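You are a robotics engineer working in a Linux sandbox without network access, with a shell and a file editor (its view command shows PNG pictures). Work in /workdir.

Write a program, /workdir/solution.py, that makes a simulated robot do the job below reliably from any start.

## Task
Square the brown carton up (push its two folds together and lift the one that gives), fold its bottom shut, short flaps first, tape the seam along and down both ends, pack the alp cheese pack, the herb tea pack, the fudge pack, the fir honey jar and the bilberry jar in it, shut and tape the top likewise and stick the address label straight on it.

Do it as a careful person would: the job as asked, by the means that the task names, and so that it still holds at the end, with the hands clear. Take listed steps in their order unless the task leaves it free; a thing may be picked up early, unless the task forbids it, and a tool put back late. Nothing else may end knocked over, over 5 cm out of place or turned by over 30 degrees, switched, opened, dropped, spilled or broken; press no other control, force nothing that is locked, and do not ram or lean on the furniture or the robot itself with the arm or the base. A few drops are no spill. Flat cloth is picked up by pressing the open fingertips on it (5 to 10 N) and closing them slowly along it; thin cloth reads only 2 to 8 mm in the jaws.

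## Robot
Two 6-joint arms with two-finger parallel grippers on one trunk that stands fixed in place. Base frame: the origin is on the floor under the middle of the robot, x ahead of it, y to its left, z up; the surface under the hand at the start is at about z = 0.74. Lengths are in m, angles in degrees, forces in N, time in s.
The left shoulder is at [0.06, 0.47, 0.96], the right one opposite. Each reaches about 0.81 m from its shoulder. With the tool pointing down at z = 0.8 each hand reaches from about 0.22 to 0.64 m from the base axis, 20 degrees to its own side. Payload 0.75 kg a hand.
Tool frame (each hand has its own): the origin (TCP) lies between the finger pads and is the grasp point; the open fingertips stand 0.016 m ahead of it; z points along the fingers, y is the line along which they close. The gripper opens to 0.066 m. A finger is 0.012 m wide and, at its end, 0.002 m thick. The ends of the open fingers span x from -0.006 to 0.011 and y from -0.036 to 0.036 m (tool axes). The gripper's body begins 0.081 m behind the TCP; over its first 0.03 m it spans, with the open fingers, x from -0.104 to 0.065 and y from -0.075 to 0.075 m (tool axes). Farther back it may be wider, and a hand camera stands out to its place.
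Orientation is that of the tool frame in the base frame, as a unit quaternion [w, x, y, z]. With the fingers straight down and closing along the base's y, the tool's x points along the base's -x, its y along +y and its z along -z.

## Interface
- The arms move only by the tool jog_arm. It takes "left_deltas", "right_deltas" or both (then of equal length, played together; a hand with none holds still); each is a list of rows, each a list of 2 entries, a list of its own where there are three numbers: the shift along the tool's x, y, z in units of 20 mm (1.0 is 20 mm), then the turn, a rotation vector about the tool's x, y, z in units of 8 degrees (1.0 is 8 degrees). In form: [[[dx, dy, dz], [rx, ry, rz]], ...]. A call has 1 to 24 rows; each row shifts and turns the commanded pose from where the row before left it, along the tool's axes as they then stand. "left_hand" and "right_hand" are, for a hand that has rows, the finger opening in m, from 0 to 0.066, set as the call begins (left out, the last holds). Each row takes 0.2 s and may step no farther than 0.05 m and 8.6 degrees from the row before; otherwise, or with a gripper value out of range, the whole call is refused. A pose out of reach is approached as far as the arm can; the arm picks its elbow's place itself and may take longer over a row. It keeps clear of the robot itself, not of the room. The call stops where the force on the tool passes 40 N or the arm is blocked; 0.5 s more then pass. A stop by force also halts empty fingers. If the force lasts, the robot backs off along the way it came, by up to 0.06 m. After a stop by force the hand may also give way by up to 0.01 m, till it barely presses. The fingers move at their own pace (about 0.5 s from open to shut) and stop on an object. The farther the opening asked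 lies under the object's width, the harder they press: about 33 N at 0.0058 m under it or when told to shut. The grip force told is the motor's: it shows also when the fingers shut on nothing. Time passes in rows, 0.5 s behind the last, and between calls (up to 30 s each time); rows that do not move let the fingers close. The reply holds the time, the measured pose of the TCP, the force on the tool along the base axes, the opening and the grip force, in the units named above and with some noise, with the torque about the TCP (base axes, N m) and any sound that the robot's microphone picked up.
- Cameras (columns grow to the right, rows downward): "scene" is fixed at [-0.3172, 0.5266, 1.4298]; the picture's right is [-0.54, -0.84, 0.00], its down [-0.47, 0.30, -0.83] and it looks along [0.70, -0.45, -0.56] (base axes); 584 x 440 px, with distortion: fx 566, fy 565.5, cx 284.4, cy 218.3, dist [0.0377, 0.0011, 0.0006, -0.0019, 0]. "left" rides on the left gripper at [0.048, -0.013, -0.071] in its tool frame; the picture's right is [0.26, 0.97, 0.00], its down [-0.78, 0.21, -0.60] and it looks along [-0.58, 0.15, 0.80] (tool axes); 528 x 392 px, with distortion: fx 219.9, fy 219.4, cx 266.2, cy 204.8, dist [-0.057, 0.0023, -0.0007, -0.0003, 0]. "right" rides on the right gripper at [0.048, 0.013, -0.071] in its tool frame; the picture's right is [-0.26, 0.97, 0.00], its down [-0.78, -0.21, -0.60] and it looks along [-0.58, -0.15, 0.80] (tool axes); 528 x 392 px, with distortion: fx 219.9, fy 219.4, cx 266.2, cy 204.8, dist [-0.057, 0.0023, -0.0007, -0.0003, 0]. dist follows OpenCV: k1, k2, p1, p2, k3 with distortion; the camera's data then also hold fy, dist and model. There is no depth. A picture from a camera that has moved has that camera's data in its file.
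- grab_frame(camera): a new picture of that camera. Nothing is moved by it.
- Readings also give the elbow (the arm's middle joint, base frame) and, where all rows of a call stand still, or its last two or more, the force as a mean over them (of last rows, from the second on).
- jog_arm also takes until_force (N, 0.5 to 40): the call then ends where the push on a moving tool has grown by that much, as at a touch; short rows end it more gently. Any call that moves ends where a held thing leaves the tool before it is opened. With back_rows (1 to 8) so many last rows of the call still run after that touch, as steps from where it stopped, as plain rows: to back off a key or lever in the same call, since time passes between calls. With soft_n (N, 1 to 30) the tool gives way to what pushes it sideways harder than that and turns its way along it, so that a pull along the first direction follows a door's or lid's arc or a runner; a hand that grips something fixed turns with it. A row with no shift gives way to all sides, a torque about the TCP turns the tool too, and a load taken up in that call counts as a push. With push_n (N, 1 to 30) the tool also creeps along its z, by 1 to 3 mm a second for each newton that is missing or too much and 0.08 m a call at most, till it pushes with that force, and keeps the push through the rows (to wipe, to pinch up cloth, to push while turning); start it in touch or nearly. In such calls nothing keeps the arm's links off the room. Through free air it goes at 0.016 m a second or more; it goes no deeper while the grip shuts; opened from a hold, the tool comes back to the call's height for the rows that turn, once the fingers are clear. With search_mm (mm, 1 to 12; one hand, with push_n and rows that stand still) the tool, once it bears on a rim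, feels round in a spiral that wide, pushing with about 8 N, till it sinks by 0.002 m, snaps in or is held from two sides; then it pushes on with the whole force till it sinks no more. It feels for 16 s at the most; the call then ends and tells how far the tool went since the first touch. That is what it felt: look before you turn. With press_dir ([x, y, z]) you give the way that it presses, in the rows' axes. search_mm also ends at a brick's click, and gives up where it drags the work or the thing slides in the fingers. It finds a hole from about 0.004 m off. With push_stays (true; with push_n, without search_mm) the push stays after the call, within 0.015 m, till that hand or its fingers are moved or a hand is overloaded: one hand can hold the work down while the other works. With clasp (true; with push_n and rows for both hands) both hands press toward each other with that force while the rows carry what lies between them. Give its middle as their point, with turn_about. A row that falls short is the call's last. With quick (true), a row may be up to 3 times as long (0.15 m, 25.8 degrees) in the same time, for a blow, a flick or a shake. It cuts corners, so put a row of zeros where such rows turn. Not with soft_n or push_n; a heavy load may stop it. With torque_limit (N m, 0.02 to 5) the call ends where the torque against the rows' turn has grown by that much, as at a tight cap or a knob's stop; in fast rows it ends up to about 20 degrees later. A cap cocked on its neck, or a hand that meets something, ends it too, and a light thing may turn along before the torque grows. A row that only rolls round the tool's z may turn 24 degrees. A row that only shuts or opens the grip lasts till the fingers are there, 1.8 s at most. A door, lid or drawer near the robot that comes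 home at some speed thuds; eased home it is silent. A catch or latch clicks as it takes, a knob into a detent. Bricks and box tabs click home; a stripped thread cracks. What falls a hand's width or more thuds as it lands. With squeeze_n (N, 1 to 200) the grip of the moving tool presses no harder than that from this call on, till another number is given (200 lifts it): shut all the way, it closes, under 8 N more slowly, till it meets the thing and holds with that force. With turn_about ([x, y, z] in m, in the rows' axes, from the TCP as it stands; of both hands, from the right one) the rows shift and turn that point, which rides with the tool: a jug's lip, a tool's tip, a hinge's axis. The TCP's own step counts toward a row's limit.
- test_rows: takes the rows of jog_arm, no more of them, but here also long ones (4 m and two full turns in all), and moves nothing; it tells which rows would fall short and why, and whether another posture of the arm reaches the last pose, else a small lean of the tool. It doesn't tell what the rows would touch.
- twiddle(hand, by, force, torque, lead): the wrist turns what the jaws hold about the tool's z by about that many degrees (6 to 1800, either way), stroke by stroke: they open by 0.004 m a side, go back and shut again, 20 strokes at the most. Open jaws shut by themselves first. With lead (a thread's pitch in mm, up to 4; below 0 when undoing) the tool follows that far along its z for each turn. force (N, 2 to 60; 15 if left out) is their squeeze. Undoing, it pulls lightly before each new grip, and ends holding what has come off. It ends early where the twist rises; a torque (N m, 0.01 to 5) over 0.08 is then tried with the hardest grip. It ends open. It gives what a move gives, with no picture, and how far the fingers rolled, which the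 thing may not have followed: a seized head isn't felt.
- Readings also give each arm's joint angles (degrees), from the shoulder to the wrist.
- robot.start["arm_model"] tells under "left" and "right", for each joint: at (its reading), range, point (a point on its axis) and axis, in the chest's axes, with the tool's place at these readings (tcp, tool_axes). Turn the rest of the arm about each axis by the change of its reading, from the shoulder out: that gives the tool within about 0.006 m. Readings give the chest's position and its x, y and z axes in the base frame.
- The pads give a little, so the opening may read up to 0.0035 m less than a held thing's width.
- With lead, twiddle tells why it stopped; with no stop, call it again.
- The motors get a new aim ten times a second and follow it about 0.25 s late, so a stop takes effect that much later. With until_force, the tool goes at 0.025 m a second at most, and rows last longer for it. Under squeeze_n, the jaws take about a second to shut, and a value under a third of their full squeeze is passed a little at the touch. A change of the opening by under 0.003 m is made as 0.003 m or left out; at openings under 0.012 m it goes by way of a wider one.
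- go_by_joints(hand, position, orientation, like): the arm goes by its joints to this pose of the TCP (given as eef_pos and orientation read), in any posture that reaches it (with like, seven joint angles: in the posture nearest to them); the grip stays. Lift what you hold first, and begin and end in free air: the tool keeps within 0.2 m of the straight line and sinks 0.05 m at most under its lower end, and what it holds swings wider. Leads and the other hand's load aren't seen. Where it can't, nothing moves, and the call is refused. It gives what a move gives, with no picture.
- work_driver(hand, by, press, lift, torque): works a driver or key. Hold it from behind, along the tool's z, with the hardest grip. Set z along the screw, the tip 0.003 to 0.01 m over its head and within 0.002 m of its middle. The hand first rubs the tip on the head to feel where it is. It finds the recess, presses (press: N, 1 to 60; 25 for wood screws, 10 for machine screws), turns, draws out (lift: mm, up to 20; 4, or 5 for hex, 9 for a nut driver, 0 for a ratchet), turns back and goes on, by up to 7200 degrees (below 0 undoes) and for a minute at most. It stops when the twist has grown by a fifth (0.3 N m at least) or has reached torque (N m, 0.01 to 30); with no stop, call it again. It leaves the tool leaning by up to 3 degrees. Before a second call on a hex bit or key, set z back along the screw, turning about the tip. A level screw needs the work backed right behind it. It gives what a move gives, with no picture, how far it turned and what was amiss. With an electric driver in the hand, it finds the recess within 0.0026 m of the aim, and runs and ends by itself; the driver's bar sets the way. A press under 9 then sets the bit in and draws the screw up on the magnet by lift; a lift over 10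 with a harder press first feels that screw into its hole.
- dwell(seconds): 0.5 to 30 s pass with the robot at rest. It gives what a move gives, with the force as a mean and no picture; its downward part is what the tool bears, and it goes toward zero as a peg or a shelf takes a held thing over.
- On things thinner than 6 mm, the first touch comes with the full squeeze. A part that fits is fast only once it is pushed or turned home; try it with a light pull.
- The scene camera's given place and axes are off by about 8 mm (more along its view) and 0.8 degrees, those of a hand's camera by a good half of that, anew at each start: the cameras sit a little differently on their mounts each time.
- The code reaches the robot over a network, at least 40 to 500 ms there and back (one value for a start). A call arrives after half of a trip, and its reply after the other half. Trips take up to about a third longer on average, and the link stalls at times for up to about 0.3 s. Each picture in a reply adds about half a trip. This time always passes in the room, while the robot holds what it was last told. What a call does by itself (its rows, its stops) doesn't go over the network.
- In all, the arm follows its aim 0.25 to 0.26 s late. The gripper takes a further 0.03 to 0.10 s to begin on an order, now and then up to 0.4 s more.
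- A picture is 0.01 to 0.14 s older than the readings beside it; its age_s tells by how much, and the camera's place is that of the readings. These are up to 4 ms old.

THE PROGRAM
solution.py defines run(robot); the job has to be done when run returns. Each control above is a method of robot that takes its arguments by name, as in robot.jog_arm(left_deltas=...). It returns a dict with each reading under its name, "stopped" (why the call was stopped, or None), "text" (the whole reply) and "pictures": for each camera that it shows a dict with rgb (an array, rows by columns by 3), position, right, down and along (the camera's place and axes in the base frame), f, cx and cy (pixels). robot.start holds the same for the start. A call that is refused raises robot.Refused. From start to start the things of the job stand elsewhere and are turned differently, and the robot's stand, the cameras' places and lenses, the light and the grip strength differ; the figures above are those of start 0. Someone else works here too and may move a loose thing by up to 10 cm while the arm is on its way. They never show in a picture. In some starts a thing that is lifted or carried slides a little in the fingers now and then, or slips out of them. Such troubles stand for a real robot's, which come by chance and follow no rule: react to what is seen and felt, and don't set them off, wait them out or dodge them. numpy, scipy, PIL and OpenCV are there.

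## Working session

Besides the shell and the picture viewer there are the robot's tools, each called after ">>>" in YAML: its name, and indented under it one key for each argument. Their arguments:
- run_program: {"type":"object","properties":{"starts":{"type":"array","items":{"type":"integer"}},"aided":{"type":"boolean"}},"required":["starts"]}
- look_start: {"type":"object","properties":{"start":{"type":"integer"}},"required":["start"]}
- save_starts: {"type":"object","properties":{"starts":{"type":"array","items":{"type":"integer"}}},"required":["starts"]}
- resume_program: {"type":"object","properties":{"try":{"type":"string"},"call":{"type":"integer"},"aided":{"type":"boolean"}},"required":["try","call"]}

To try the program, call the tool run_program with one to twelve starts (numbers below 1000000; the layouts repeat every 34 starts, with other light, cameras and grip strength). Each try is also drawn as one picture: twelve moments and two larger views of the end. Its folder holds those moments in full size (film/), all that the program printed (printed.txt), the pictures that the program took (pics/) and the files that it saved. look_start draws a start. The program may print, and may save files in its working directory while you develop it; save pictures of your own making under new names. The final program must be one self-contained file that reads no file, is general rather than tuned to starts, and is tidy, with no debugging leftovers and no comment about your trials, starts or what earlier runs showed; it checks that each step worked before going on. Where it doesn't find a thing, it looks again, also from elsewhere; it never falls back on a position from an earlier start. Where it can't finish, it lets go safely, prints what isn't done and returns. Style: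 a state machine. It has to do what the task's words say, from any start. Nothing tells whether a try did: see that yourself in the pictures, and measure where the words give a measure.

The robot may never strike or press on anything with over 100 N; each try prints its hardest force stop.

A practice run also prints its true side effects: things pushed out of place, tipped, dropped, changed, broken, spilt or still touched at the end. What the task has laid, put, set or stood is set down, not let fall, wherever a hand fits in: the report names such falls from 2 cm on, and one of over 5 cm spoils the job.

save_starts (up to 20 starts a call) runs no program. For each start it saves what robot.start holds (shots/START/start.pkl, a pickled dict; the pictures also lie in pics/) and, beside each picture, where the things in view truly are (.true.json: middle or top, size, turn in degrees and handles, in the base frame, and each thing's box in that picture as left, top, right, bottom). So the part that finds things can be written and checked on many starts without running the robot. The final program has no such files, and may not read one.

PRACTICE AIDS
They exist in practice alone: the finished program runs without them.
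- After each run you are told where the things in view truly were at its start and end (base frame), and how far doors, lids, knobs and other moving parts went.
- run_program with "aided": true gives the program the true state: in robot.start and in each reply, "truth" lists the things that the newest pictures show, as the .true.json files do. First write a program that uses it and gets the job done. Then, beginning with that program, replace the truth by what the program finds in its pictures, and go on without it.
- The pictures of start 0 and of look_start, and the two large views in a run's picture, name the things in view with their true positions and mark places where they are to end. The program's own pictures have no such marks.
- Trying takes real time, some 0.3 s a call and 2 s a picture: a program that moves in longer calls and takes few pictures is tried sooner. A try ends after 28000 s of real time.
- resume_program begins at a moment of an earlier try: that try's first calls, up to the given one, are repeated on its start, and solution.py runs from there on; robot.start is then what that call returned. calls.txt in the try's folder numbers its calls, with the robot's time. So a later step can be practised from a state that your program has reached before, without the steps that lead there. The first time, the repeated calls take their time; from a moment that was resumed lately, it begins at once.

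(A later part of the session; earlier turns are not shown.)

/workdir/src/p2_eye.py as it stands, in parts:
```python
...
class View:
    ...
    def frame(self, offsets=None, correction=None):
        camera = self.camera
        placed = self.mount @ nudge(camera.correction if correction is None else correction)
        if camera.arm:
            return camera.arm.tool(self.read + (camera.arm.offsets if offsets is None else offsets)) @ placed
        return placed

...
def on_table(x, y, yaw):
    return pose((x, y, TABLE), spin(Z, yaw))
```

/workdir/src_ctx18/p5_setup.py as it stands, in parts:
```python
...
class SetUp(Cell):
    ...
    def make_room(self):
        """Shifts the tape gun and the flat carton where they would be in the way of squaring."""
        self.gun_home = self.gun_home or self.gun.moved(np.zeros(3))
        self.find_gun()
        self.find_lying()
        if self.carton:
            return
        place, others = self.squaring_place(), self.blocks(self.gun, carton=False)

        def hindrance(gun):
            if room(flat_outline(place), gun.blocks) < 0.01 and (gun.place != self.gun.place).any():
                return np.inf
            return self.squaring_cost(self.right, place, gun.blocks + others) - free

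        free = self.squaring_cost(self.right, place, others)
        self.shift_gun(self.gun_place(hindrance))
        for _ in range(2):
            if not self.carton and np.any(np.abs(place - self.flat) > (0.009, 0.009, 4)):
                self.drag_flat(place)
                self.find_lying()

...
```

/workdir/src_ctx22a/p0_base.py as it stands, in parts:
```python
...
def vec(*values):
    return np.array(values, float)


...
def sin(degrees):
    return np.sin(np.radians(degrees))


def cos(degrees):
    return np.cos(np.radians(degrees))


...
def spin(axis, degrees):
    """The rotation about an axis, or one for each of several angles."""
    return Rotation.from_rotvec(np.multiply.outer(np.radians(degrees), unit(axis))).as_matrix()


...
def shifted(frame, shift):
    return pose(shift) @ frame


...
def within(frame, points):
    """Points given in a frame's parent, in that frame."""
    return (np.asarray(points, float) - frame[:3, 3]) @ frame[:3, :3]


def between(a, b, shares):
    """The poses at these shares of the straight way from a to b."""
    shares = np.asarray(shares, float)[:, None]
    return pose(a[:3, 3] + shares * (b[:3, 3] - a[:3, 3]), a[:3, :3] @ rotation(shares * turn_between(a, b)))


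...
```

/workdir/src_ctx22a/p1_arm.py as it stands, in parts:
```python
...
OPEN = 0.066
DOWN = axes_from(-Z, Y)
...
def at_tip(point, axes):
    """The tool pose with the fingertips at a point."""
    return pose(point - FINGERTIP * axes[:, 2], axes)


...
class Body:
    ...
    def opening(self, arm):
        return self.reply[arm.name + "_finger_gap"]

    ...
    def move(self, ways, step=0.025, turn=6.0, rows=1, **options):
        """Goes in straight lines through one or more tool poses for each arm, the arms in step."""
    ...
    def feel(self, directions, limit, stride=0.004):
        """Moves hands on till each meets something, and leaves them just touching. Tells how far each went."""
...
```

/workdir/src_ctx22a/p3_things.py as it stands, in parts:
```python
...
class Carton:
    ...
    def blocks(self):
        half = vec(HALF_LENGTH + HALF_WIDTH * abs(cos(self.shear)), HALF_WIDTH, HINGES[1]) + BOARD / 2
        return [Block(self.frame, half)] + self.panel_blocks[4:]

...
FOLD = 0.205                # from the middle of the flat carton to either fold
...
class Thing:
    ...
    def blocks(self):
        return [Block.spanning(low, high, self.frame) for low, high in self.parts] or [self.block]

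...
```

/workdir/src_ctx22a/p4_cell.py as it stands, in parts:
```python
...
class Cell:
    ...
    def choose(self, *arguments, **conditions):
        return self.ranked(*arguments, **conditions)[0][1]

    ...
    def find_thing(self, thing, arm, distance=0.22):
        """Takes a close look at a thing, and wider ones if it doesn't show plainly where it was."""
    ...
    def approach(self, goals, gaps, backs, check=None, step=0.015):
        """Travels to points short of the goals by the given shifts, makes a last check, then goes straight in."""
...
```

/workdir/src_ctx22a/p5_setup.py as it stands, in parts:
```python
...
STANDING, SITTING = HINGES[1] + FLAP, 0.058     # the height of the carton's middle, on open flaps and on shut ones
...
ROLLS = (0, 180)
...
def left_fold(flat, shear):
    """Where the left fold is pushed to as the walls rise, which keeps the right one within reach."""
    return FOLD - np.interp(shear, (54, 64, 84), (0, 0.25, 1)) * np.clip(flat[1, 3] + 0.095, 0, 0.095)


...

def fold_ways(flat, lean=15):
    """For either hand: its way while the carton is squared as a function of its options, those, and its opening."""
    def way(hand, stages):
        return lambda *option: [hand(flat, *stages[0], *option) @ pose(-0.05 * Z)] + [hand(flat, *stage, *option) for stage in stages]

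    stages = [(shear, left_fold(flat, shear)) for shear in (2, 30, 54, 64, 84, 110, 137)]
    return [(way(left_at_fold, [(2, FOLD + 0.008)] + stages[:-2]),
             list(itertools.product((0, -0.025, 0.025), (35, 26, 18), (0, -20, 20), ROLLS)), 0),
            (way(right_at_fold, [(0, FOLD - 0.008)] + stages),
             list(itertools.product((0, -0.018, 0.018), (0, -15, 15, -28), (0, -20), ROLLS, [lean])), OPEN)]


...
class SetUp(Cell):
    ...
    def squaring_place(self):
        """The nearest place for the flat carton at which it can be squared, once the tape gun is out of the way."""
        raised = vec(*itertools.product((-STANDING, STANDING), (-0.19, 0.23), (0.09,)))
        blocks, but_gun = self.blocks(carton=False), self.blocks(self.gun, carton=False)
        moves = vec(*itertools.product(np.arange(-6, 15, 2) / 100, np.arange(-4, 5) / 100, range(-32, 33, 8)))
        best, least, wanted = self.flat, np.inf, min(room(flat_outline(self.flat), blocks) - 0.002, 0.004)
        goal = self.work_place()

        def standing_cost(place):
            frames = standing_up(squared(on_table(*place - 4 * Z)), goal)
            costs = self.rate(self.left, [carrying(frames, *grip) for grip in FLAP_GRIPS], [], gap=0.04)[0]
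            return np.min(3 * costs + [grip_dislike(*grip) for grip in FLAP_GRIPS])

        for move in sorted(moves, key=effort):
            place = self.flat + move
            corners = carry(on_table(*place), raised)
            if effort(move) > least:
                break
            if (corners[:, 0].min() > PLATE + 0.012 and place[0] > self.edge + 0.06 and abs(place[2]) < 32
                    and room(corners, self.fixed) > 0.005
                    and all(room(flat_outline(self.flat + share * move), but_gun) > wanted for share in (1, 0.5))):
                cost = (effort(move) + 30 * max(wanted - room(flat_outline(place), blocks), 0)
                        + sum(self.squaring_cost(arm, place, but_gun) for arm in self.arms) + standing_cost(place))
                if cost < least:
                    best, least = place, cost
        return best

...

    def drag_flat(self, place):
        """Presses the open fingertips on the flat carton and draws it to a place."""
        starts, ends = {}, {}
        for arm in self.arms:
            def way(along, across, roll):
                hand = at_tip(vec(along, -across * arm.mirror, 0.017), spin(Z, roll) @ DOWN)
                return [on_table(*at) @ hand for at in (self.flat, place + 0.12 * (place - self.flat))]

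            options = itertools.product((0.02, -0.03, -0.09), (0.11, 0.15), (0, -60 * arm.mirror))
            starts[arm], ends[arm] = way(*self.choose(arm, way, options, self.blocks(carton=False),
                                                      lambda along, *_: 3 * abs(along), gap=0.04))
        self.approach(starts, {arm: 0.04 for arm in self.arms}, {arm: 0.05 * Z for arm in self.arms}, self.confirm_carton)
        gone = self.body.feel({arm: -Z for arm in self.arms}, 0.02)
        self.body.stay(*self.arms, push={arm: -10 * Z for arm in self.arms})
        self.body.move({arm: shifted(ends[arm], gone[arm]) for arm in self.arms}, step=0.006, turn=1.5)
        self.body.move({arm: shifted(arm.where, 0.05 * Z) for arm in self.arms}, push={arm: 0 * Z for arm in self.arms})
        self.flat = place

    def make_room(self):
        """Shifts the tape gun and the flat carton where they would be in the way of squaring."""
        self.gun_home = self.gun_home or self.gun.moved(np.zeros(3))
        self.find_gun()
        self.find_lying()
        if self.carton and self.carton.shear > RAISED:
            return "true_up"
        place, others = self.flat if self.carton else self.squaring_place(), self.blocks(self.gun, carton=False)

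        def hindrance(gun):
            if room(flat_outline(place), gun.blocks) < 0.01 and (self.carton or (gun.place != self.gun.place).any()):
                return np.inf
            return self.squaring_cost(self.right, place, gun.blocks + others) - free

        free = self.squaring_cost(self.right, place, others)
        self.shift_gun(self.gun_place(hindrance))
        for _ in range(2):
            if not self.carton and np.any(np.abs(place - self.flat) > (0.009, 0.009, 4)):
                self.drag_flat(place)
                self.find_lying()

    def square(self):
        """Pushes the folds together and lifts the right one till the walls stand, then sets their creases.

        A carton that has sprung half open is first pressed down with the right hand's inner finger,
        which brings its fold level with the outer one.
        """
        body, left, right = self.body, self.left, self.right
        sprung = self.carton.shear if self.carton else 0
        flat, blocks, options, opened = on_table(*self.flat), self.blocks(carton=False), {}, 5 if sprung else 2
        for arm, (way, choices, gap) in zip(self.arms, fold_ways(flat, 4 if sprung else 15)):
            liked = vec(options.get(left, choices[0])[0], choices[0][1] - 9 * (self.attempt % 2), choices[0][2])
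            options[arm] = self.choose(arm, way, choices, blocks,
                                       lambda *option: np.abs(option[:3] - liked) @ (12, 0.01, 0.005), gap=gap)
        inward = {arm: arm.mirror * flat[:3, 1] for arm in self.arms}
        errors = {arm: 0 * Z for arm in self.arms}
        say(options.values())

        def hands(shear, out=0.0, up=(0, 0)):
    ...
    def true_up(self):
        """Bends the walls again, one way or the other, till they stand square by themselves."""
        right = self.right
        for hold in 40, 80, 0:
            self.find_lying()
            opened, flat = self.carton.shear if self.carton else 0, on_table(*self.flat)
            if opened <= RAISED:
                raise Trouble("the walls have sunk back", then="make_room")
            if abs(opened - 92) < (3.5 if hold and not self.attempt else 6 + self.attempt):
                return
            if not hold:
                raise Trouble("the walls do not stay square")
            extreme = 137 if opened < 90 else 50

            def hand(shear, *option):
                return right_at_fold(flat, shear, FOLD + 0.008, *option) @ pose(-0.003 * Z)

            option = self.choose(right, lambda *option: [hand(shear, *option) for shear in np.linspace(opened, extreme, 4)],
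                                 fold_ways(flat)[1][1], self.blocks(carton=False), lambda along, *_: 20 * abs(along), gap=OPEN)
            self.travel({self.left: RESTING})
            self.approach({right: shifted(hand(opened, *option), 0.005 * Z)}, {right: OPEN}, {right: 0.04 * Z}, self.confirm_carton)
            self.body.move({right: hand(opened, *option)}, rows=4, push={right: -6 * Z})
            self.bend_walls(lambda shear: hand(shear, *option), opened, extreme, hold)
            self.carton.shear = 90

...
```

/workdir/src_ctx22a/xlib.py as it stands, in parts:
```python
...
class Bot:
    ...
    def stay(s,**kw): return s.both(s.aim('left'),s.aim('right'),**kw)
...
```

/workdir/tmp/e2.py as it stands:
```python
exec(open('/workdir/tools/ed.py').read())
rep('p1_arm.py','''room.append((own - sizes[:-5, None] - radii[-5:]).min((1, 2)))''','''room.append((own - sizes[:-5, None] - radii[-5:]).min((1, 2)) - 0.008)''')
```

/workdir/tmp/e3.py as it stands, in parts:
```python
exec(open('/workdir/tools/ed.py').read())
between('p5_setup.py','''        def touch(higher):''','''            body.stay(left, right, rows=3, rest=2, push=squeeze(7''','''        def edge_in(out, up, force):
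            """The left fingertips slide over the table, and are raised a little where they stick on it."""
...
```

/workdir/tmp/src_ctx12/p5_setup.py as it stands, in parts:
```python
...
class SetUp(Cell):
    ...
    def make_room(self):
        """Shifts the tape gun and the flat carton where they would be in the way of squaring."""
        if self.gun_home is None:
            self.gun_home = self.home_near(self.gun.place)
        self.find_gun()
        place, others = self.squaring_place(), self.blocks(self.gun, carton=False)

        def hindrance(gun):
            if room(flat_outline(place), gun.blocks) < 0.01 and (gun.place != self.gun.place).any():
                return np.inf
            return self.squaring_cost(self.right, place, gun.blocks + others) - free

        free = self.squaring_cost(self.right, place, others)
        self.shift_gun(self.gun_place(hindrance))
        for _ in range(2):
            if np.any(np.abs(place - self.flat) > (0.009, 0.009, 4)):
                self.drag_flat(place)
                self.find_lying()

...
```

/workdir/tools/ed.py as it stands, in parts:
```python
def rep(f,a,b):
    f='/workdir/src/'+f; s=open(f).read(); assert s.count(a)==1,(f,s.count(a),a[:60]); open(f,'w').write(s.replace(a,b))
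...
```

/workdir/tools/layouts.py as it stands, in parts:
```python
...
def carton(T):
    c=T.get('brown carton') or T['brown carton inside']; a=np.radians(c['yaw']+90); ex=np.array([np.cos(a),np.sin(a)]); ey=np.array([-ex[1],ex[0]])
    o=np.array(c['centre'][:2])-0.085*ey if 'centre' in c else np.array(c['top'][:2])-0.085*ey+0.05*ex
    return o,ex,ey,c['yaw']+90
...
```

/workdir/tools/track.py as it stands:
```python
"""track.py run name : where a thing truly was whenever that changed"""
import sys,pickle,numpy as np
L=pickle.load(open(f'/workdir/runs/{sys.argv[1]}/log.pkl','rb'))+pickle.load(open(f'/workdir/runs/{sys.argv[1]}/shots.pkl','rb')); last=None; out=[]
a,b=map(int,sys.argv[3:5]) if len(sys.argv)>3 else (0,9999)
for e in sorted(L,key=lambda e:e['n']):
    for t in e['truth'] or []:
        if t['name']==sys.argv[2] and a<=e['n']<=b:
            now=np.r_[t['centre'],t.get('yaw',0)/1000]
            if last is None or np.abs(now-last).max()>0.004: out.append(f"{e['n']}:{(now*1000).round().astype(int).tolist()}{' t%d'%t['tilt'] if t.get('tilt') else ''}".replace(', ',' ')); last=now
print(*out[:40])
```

```bash
cd /workdir; cat > tmp/e1.py <<'E'
exec(open('/workdir/tools/ed.py').read())
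f='p5_setup.py'
rep(f,'np.clip(flat[1, 3] + 0.095, 0, 0.095)','np.clip(flat[1, 3] + 0.095, 0, 0.125)')
rep(f,'''def fold_ways(flat, lean=15):
    """For either hand: its way while the carton is squared as a function of its options, those, and its opening."""
''','''def fold_ways(flat, lean=15, late_swings=(0,)):
    """For either hand: its way while the carton is squared as a function of its options, those, and its opening.

    A late swing gives the right hand more reach, but its fingertip then lies across the fold and holds less surely.
    """
''')
rep(f,'(0, -15, 15, -28), (0, -20), ROLLS, [lean]','(0, -15, 15, -28), late_swings, ROLLS, [lean]')
rep(f,'zip(self.arms, fold_ways(flat, 4 if sprung else 15)):','zip(self.arms, fold_ways(flat, 4 if sprung else 15, (0, -20)[:self.attempt])):')
rep(f,'(0, -20)[:self.attempt]','(0, -20)[:1 + (self.attempt > 1)]')
rep(f,'fold_ways(flat)[1][1], self.blocks(carton=False), lambda along, *_: 20 * abs(along), gap=OPEN)','fold_ways(flat, late_swings=(0, -20))[1][1], self.blocks(carton=False),\n                                 lambda along, _, late_swing, *__: 20 * abs(along) - late_swing / 50, gap=OPEN)')
rep(f,'np.arange(-6, 15, 2) / 100, np.arange(-4, 5) / 100, range(-32, 33, 8)','np.arange(-6, 15, 2) / 100, np.r_[-14:-4:2, -4:5, 6:11:2] / 100, range(-32, 33, 8)')
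between(f,'    def drag_flat(self, place):','    def make_room(self):','''    def drag_flat(self, place):
        """Presses the open fingertips on the flat carton and draws it to a place. If it has sprung open, they first press it flat."""
        body, flat, starts, ends = self.body, on_table(*self.flat), {}, {}
        arc = [flat[:3, :3] @ (0, 1 - cos(shear), sin(shear)) * 0.17
               for shear in np.linspace(self.carton.shear if self.carton else 0, 0, 5 if self.carton else 1)]
        for arm in self.arms:
            def way(along, across, roll):
                hand = at_tip(vec(along, -across * arm.mirror, 0.017), spin(Z, roll) @ DOWN)
                return [shifted(flat @ hand, arc[0]), flat @ hand, on_table(*place + 0.12 * (place - self.flat)) @ hand]

            options = itertools.product((0.02, -0.03, -0.09), (0.11, 0.15), (0, -60 * arm.mirror))
            _, starts[arm], ends[arm] = way(*self.choose(arm, way, options, self.blocks(carton=False),
                                                         lambda along, *_: 3 * abs(along), gap=0.04))
        self.approach({arm: shifted(starts[arm], arc[0]) for arm in self.arms}, dict.fromkeys(self.arms, 0.04),
                      dict.fromkeys(self.arms, 0.05 * Z), self.confirm_carton)
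        if self.carton:
            body.move({arm: [shifted(starts[arm], shift) for shift in arc] for arm in self.arms}, step=0.012)
        gone = body.feel(dict.fromkeys(self.arms, -Z), 0.02)
        body.stay(*self.arms, push=dict.fromkeys(self.arms, -10 * Z))
        body.move({arm: shifted(ends[arm], gone[arm]) for arm in self.arms}, step=0.006, turn=1.5)
        body.move({arm: [shifted(arm.where, shift) for shift in arc[-2::-1] + [arc[0] + 0.05 * Z]] for arm in self.arms},
                  push=dict.fromkeys(self.arms, 0 * Z))
        if self.carton:
            self.carton.frame = on_table(*place) @ np.linalg.inv(flat) @ self.carton.frame
        self.flat = place

''')
rep(f,'place, others = self.flat if self.carton else self.squaring_place(), self.blocks(self.gun, carton=False)','place, others = self.squaring_place(), self.blocks(self.gun, carton=False)')
rep(f,'if not self.carton and np.any(np.abs(place - self.flat) > (0.009, 0.009, 4)):','if np.any(np.abs(place - self.flat) > (0.009, 0.009, 4)):')
E
python3 tmp/e1.py; cat tools/ed.py; cat tools/dryall.sh; cat tools/res.py; grep -n "def between" -A8 src/p0_base.py
```

```text
def rep(f,a,b):
    f='/workdir/src/'+f; s=open(f).read(); assert s.count(a)==1,(f,s.count(a),a[:60]); open(f,'w').write(s.replace(a,b))
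def between(f,a,z,b):
    f='/workdir/src/'+f; s=open(f).read(); assert s.count(a)==1,(f,s.count(a),a[:60]); i=s.index(a); j=s.index(z,i+1) if z else len(s); open(f,'w').write(s[:i]+b+s[j:])
#!/bin/bash
cd /workdir; export OMP_NUM_THREADS=1 OPENBLAS_NUM_THREADS=1; L=${@:-$(seq 0 33)}
echo $L | tr ' ' '\n' | xargs -P2 -n3 python3 tools/dry.py 2>&1 | sort -n > tmp/dry.txt; cat tmp/dry.txt
"""res.py RUN_startN:call[:until[:state]] ... : builds a solution.py that resumes whichever of these moments it is started from"""
import sys,pickle,os
rows=[]
for a in sys.argv[1:]:
    p=a.split(':')+['','']; L=pickle.load(open(f'/workdir/runs/{p[0]}/log.pkl','rb')); e=[e for e in L if e['n']<=int(p[1])][-1]
    assert os.path.exists(f'/workdir/runs/{p[0]}/snap_{p[1]}.pkl'),a
    rows.append((list(map(float,e['left']['pos']))+list(map(float,e['right']['pos']))+[e['t']/1000],p[0],int(p[1]),p[2] or 'done',p[3] or None))
extra=open('/workdir/exp/x.py').read() if os.environ.get('X') else 'fix=None\n'
open('/workdir/exp/r.py','w').write(extra+f'''def main(robot):
    s=robot.start; here=np.r_[s['left_eef_pos'],s['right_eef_pos'],s['time']/1000]
    _,run,call,until,state=min({rows!r},key=lambda r:np.linalg.norm(here-r[0]))
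    print('RESUME',run,call); drive(robot,(run,call),until=until,state=state,fix=fix)
''')
os.system('bash /workdir/tools/mk.sh r')
103:def between(a, b, shares):
104-    """The poses at these shares of the straight way from a to b."""
105-    shares = np.asarray(shares, float)[:, None]
106-    return pose(a[:3, 3] + shares * (b[:3, 3] - a[:3, 3]), a[:3, :3] @ rotation(shares * turn_between(a, b)))
107-
108-
109-@dataclass
110-class Block:
111-    """A cuboid that the arms have to keep clear of."""
```

```bash
cd /workdir; (J=1 nohup bash tools/dryall.sh > tmp/dryall.out 2>&1 &); python3 tools/res.py 098_start138:124:fold_short_flaps; sed -n 1,60p tools/dry.py
```

```text
"""dry.py starts... : the whole job with perfect tracking and no perception, to find planning failures"""
import sys; sys.path.insert(0,'/workdir/tools')
exec(open('/workdir/tools/off.py').read())
import traceback
QUIET=os.environ.get('V') is None
_say=say
def say(*a):
    if not QUIET: _say(*a)
true_box=wall=lambda *a:''; true_gun=true_thing=true_label=lambda *a:''
class Refused(Exception): pass
def dry(st,jitter=0):
    c=fake(st,Job); b=c.body; c.robot=types.SimpleNamespace(Refused=Refused); rng=np.random.default_rng(st+100*jitter); notes=[]; c.gun_home=None
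    c.minm=99
    def send(states,options):
        for arm,rows in states.items():
            m=arm.joints(arm.tool(rows[:,:6]))[1].min(); c.minm=min(c.minm,m)
            arm.sent,arm.aim,arm.drift,arm.push=np.split(rows[-1],[6,12,18]); arm.read=arm.aim.copy()
        b.reply['time']+=0.2*len(rows)+0.6
    b.send=send; b.reply=dict(time=0); b.force=lambda arm:-1.5*arm.push*(arm is b.right); b.feel=lambda d,*a:{arm:-0.004*Z for arm in d}
    for a in c.arms: a.read=a.aim=SURVEY[-1].copy(); a.sent=a.aim.copy()
    def opening(arm):
        if arm.gap>0: return arm.gap
        if c.taken and arm is c.left: return 2*c.taken.high[1]
        return 0.02 if arm is c.right else 0.003
    b.opening=opening; c.snap=lambda *n:[None]*len(n); c.confirm=lambda *a:None
    def find_lying():
        centre=c.carton.frame[:3,3] if c.carton else on_table(*c.flat)[:3,3]; c.look_round(centre,0.36)
        if c.carton: c.carton=Carton(c.carton.frame,91); c.flat=flat_of(c.carton)
    c.find_lying=find_lying
    def find_carton(*a,**k):
        if jitter and c.moved: c.carton.frame=pose(c.carton.frame[:3,3]+(*rng.normal(0,0.004,2),0),spin(Z,rng.normal(0,1.5))@c.carton.frame[:3,:3])
        c.moved=False
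    c.find_carton=find_carton; c.moved=False
    def flap_angle(s,views,flap,angles):
        if flap%2==0 and c.state=='fold_short_flaps' and not c.upright and s.upper[flap]>60 and jitter%2: return 76
        return s.upper[flap]
    Carton.flap_angle=flap_angle; Thing.find=lambda s,*a:True
    globals()['fit']=lambda views,model,colour,start,*a,**k:Fit(vec(*start),0,0.9,99)
    globals()['stripe_contrast']=lambda v,f,p,n:np.ones(len(p))
    def round_edge(stages,force,passed):
        for s in stages:
            c.roll([s],force,rest=0)
            if s[0]>0.146 or s[0]<0 and s[1]>0.01: return True
    c.round_edge=round_edge
    _roll=c.roll
    def roll(stages,*a,**k):
        c.swerve=-0.8*wrist_flex(stages[-1][2]); return _roll(stages,*a,**k)
    c.roll=roll
    _sl=c.slide; c.slide=lambda g:(notes.append('slide'),_sl(g))[1]
    _pa=c.put_aside; c.put_aside=lambda:(notes.append('aside:'+c.taken.name[:4]),_pa())[1]
    c.state='gather'; f0=c.flat.copy(); t0=time.process_time()
    while c.state!='done':
        s=c.state; c.minm=99; c.moved=s in('stand_up','turn_over','fold_long_flaps','splay'); say('##',s)
        try: nxt=getattr(c,s)()
        except Trouble as e:
            notes.append(f"FAIL {s}{int(c.upright)}/{c.packed}: {e} {[f.name for f in traceback.extract_tb(e.__traceback__)][2:5]}"); break
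        if c.minm<-5: notes.append(f'{s}{int(c.upright)} m{c.minm:.0f}')
        if s=='make_room' and (c.flat!=f0).any(): notes.append(f'drag{((c.flat-f0)*(100,100,1)).round()}'.replace('. ',' '))
        if s=='peel_label' and c.pinch[:2]!=(-65,35): notes.append(str(c.pinch))
        if s=='place_for_taping': f=c.carton.frame; notes.append(f"({f[0,3]*100:.0f},{f[1,3]*100:.0f},{azimuth(f[:3,0]):.0f} c{c.taping_costs([f])[0]:.1f} s{c.standing_costs([f])[0]:.1f} g{crowding(footprints([f]),gun_room(c.gun))[0]:.1f})")
```

>>> resume_program:
  try: "098_start138"
  call: 124
  aided: true

```text
start 138: the program ran to its end; ended at 411 s after 84 calls; force stops 0; side effects: none; picture: runs/099_start138/film.png
truly, at the start (base frame, m): brown carton middle [0.389, 0.124, 0.742], turned -79.0 degrees; alp cheese pack middle [0.398, 0.362, 0.761], turned 173.0 degrees; brown carton inside top [0.341, 0.114, 0.828], turned -79.0 degrees; herb tea pack middle [0.555, 0.295, 0.762], turned -92.0 degrees; fudge pack middle [0.553, 0.457, 0.756], turned 79.0 degrees; fir honey jar middle [0.378, 0.507, 0.764], turned -87.0 degrees; bilberry jar middle [0.674, 0.411, 0.764], turned -126.0 degrees; address label middle [0.377, -0.448, 0.815], turned -59.0 degrees; brown carton back bottom flap middle [0.325, -0.062, 0.752], turned to 0.0 degrees (shut 90.0, open 0.0); brown carton front bottom flap middle [0.292, 0.105, 0.742], turned to 0.0 degrees (shut 90.0, open 0.0); brown carton left bottom flap middle [0.29, 0.14, 0.749], turned to 0.0 degrees (shut 90.0, open 0.0); brown carton back wall middle [0.422, -0.043, 0.752], turned to 178.0 degrees (shut 90.0, open 0.0); brown carton left wall middle [0.383, 0.158, 0.749], turned to 2.0 degrees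 (shut 90.0, open 0.0); brown carton left top flap middle [0.476, 0.176, 0.749], turned to 0.0 degrees (shut 90.0, open 0.0); brown carton back top flap middle [0.519, -0.024, 0.752], turned to 0.0 degrees (shut 90.0, open 0.0); brown carton front top flap middle [0.486, 0.142, 0.742], turned to 0.0 degrees (shut 90.0, open 0.0)
truly, at the end (base frame, m): brown carton middle [0.312, -0.128, 0.881], turned -25.0 degrees; alp cheese pack middle [0.389, 0.395, 0.761], turned -170.0 degrees; brown carton inside top [0.349, -0.049, 0.931], turned -25.0 degrees; herb tea pack middle [0.625, 0.343, 0.762], turned -72.0 degrees; fudge pack middle [0.553, 0.457, 0.756], turned 79.0 degrees; fir honey jar middle [0.378, 0.507, 0.764], turned -87.0 degrees; bilberry jar middle [0.674, 0.411, 0.764], turned -126.0 degrees; address label middle [0.377, -0.448, 0.815], turned -59.0 degrees; brown carton front bottom flap middle [0.312, -0.128, 0.98], turned to 0.2 degrees (shut 90.0, open 0.0); brown carton left bottom flap middle [0.24, 0.001, 0.976], turned to -0.0 degrees (shut 90.0, open 0.0); brown carton right bottom flap middle [0.461, -0.102, 0.976], turned to -0.1 degrees (shut 90.0, open 0.0); brown carton back bottom flap middle [0.389, 0.027, 0.98], turned to 0.4 degrees (shut 90.0, open 0.0); brown carton right wall middle [0.461, -0.102, 0.881], turned to 88.3 degrees (shut 90.0, open 0.0); brown carton left wall middle [0.24, 0.001, 0.881], turned to 88.3 degrees (shut 90.0, open 0.0); brown carton front top flap middle [0.312, -0.128, 0.783], turned to 0.5 degrees (shut 90.0, open 0.0); brown carton back wall middle [0.389, 0.027, 0.881], turned to 91.7 degrees (shut 90.0, open 0.0)
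truly, parts that move: brown carton back bottom flap turns from 90 (shut) to 0 (open) degrees: 0 at the start, -2.5 to 1.1 on the way, 0.4 at the end; brown carton front bottom flap turns from 90 (shut) to 0 (open) degrees: 0 at the start, 0 to 0.3 on the way, 0.2 at the end; brown carton left bottom flap turns from 90 (shut) to 0 (open) degrees: 0 at the start, 0 to 0 on the way, -0 at the end; brown carton back wall turns from 90 (shut) to 0 (open) degrees: 178 at the start, 45 to 178 on the way, 91.7 at the end; brown carton left wall turns from 90 (shut) to 0 (open) degrees: 2 at the start, 2 to 135 on the way, 88.3 at the end; brown carton left top flap turns from 90 (shut) to 0 (open) degrees: 0 at the start, 0 to 0 on the way, 0 at the end; brown carton back top flap turns from 90 (shut) to 0 (open) degrees: 0 at the start, 0 to 0.1 on the way, 0.1 at the end; brown carton front top flap turns from 90 (shut) to 0 (open) degrees: 0 at the start, 0 to 0.5 on the way, 0.5 at the end
```

```bash
cd /workdir; cut -c1-170 runs/099_start138/printed.txt | grep -v '^ *$' | awk '!/ box /||(++n%2==0)'; python3 tools/track.py 099_start138 "herb tea pack"
```

```text
RESUME 098_start138 124
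[124 228s] make_room
[127 232s] thing tape gun [0.614 -0.307 4.991] ([0.458, -0.269, 0.769], 4.0)
[131 236s] box [0.346 0.194 0.819] az 101 sh 62 [0 -0 0 -0] sup 0.32 | true [0.412 0.165 0.778] az 100 up -0.16 bW147 lW33 rW33
[131 236s] flat [0.46 0.18 -6.857] 0.08
[131 236s] box [0.397 0.213 0.76 ] az 104 sh 12 [0 -0 -0 0] sup 0.33 | true [0.412 0.165 0.778] az 100 up -0.16 bW147 lW33 rW33
[131 236s] box [0.415 0.177 0.789] az 101 sh 33 [1 0 0 0] sup 0.93 | true [0.412 0.165 0.778] az 100 up -0.16 bW147 lW33 rW33
[135 271s] confirm carton [-0 0.001] 0.82 166
[151 297s] box [0.399 0.122 0.785] az 84 sh 30 [0 -0 0 0] sup 0.35 | true [0.456 0.115 0.754] az 84 up 0.14 bW178 lW2 rW2
[151 297s] flat [0.457 0.106 -5.822] 0.93
[151 297s] square
[151 297s] dict_values([(0, 35, 0, 180), (0, 0, 0, 0, 15)])
[155 302s] confirm carton [-0.002 -0 ] 0.93 254
[163 314s] table [0 0 -0] [0 0 -0.001]
[166 319s] right high 0.001982938684830793
[168 323s] ahead -0.00162859812189268 0.0014493459137425307 [0.443 -0.065 0.757]
[172 330s] lag -0.0021 32.0
[178 339s] press 6 [1 -0.9 7.3]
[179 340s] press 9 [2.8 0 12 ]
[180 342s] press 12 [2.9 -2 15.6]
[185 362s] true_up
[189 365s] box [0.438 0.033 0.828] az 84 sh 91 [-0 0 -0 -0] sup 0.93 | true [0.437 0.032 0.829] az 84 up -0.00 bW89 lW91 rW91
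[189 365s] stand_up
[190 371s] carry 0 [-36, 0]
[195 380s] confirm carton [0.004 -0.002] 0.72 322
[208 409s] end
calls 208 real 260s cpu 37s
125:[573 345 762 -113] 146:[625 343 762 -72]
```

View /workdir/runs/099_start138/film.png

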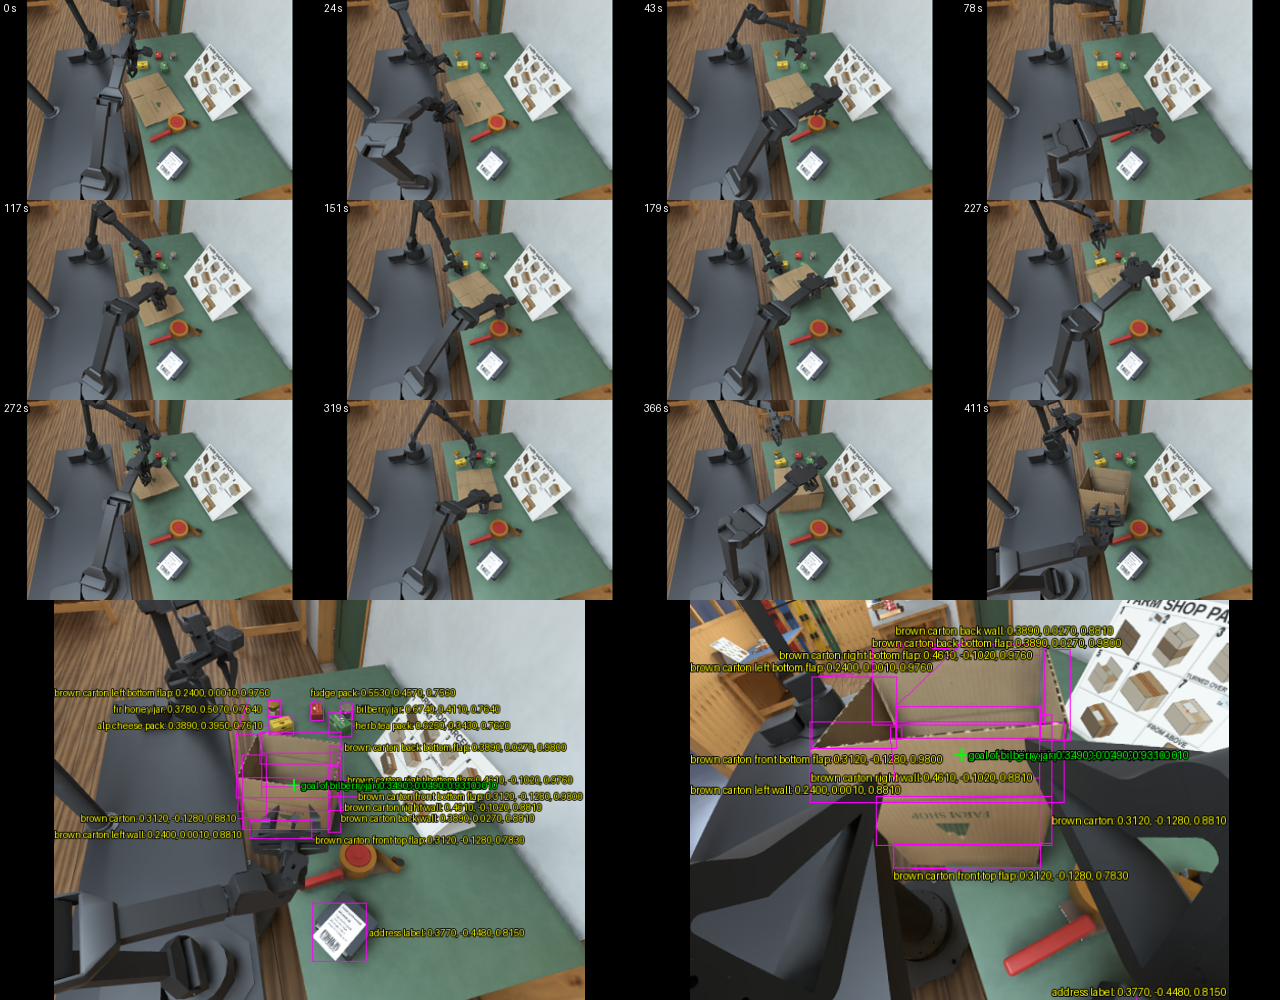

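```bash
cd /workdir; sleep 570; cat tmp/dryall.out | cut -c1-200
```

```text
0 45s drag[  4  -6 -16.] mgun8.5/-16 (35,-5,158 c0.0 s0.0 g0.0) slide (37,-1,155 c0.0 s0.0 g0.0) rgun0.0/-4
1 48s drag[4 0 0.] mgun4.0/0 (35,-6,156 c0.0 s0.0 g0.0) (37,-1,156 c0.1 s0.0 g0.0)
2 42s drag[4 0 8.] mgun4.5/0 slide (39,-6,150 c0.0 s0.0 g0.1) slide (39,-1,155 c0.0 s0.0 g0.0) (65, 35, 0)
3 34s aside:alp  aside:fudg mgun1.0/-16 (36,-5,154 c0.0 s0.0 g0.0) slide (37,-1,155 c0.0 s0.0 g0.0) rgun0.0/-12
4 37s drag[ 14  -2 -16.] (35,-5,154 c0.0 s0.0 g0.0) (37,-0,156 c0.1 s0.0 g0.0)
5 49s drag[ 8  0 -8.] mgun3.6/-8 slide (35,-4,155 c0.0 s0.0 g0.0) slide (37,-1,155 c0.0 s0.0 g0.0)
6 46s drag[  2   0 -16.] slide (39,-6,150 c0.0 s0.0 g0.0) (39,-2,156 c0.0 s0.1 g0.0)
7 33s mgun3.6/-0 (36,-6,156 c0.0 s0.0 g0.0) (37,-1,154 c0.1 s0.0 g0.0) (-75, 45, 0)
8 55s aside:fudg aside:fir  drag[  8   4 -32.] mgun0.0/-16 slide (35,-5,155 c0.0 s0.0 g0.0) slide (37,-1,155 c0.0 s0.0 g0.0) rgun0.0/-16 (65, 35, 0)
9 41s aside:herb drag[ 0  0 -8.] mgun0.0/-8 (35,-4,156 c0.0 s0.0 g0.0) slide (37,-1,155 c0.0 s0.0 g0.0) rgun0.0/-4
10 48s drag[-2  0  8.] mgun2.0/-16 (37,-6,152 c0.0 s0.0 g0.0) (38,-1,154 c0.1 s0.0 g0.0) rgun0.0/-12
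11 34s aside:herb mgun2.2/-8 (35,-5,159 c0.0 s0.0 g0.0) slide (37,-1,155 c0.0 s0.0 g0.0) rgun0.0/-4
12 48s drag[  8  -2 -16.] mgun3.6/-8 (35,-5,157 c0.0 s0.0 g0.0) (38,-1,152 c0.6 s0.0 g0.0)
13 32s (35,-4,159 c0.2 s0.0 g0.0) (38,-2,155 c0.0 s0.0 g0.0) (65, 35, 0)
14 48s drag[4 0 0.] mgun8.5/-24 (33,-3,159 c0.0 s0.0 g0.0) (36,1,159 c0.6 s0.0 g0.2) rgun1.2/-4
15 46s drag[ 4 -1  0.] mgun4.1/0 (36,-6,153 c0.0 s0.0 g0.0) slide (37,-1,155 c0.0 s0.0 g0.0)
16 31s aside:fudg mgun1.0/-8 (40,-9,148 c0.0 s0.3 g0.0) (41,-4,149 c0.2 s0.0 g0.0) rgun0.0/-4
17 41s drag[ 2 -1 -8.] mgun4.0/-8 (37,-5,152 c0.0 s0.0 g0.0) (37,-1,156 c0.0 s0.0 g0.0)
18 42s drag[ 6 -4  0.] (34,-5,155 c0.0 s0.0 g0.0) (37,-1,153 c0.3 s0.0 g0.0)
19 37s mgun11.3/-32 slide (39,-6,150 c0.0 s1.4 g0.0) slide (41,-3,150 c0.2 s0.2 g0.0) rgun11.3/-32 (65, 35, 0) slide tgun1.2/8
20 40s mgun8.2/-8 (32,-2,159 c0.0 s0.0 g0.0) (37,-2,156 c0.0 s0.0 g0.0) rgun8.2/-8 slide
21 46s drag[  4  -2 -16.] mgun2.0/-8 (34,-5,156 c0.0 s0.0 g0.0) (36,-2,157 c0.3 s0.0 g0.0)
22 43s drag[ 10  -3 -16.] mgun8.5/-8 (37,-7,150 c0.0 s0.0 g0.0) slide (37,-1,155 c0.0 s0.0 g0.0) (65, 35, 0)
23 41s drag[ 2  0 -8.] (35,-5,158 c0.0 s0.0 g0.0) (37,-1,154 c0.0 s0.0 g0.0)
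24 43s drag[4 1 0.] mgun2.0/0 (34,-5,154 c0.0 s0.0 g0.0) (37,-1,157 c0.1 s0.0 g0.0)
25 32s mgun2.2/-0 (34,-4,154 c0.0 s0.0 g0.6) (36,-2,152 c0.5 s0.0 g0.0)
26 33s (35,-5,159 c0.6 s0.0 g0.0) slide (37,-1,155 c0.0 s0.0 g0.0)
27 46s aside:alp  aside:herb drag[  8   4 -16.] mgun6.0/-16 (36,-7,153 c0.0 s0.1 g0.0) (37,-1,155 c0.2 s0.0 g0.0) rgun0.0/-12 (-75, 35, 180)
28 47s drag[10  0 -8.] mgun2.8/-8 slide (35,-3,155 c0.0 s0.0 g0.0) (37,-1,155 c0.0 s0.0 g0.0) rgun0.0/-4
29 49s drag[4 0 0.] mgun4.0/-8 (35,-5,154 c0.0 s0.0 g0.0) (37,-1,159 c0.1 s0.0 g0.0) rgun0.0/-8
30 47s aside:alp  aside:herb drag[ 6  1 -8.] mgun2.8/-8 (35,-5,156 c0.0 s0.0 g0.0) (36,-1,153 c0.3 s0.0 g0.0)
31 49s aside:fudg drag[0 1 8.] slide (37,-6,150 c0.0 s0.0 g0.0) (37,-1,157 c0.0 s0.0 g0.0)
32 52s drag[ 0 -3 16.] mgun8.5/-16 slide (35,-5,155 c0.0 s0.0 g0.0) (38,-2,151 c0.6 s0.0 g0.0) rgun0.0/4
33 45s drag[ 6 -3  8.] (34,-3,155 c0.1 s0.0 g0.0) (38,0,157 c0.1 s0.0 g0.0)
```

```bash
cd /workdir; cat > tmp/e1.py <<'E'
exec(open('/workdir/tools/ed.py').read())
f='p5_setup.py'
rep(f,'''            return "true_up"
        place, others''','''            return "true_up"
        for thing in self.goods:
            if np.all(np.abs(within(on_table(*self.flat), thing.frame[:3, 3])[:2]) < (STANDING + 0.015, FOLD + 0.015)):
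                with suppress(Trouble):
                    self.find_thing(thing, self.left)       # the carton must have pushed it aside
        place, others''')
E
python3 tmp/e1.py; bash tools/st.sh 098_start140 | cut -c1-1500; grep -n -B14 -A3 "arm was blocked" runs/098_start140/printed.txt | cut -c1-175 | grep -v " box " | head -70
```

```text
0 survey;40 gather;40 make_room;84 square;117 true_up;121 stand_up;141 fold_short_flaps;177 fold_long_flaps;195 place_for_taping;199 fetch_gun;213 tape;275 return_gun;284 check_tape;294 turn_over;316 align;342 splay;371 pick;383 put;403 pick;415 put;435 pick;448 put;466 pick;<<the fir honey jar is not in the hand.>>;482 pick;508 put;525 pick;536 put;553 fold_short_flaps;576 fold_long_flaps;619 place_for_taping;623 fetch_gun;637 tape;<<the arm stopped: stopped in row 7 (right hand): th>>;701 tape;<<the arm stopped: stopped in row 8 (right hand): th>>;706 tape;<<the arm stopped: stopped in row 6 (right hand): th>>;767 tape;843 return_gun;852 check_tape;862 peel_label;877 stick_label;896 press_label;943 tidy_gun;943 rest;944 end;
237:While trying to tape the seam: the arm stopped: stopped in row 7 (right hand): the arm was blocked; the commanded pose is now the measured one.
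238-[697 1399s] TROUBLE [('tape', 2229), ('lay_tape', 2266), ('roll', 2206)]
239-[701 1406s] tape
240:While trying to tape the seam: the arm stopped: stopped in row 8 (right hand): the arm was blocked; the commanded pose is now the measured one.
241-[702 1409s] TROUBLE [('tape', 2222), ('travel', 1180), ('travel', 502)]
242-[706 1416s] tape
--
266:While trying to tape the seam: the arm stopped: stopped in row 6 (right hand): the arm was blocked; the commanded pose is now the measured one.
267-[763 1516s] TROUBLE [('tape', 2229), ('lay_tape', 2266), ('roll', 2206)]
268-[767 1523s] tape
```

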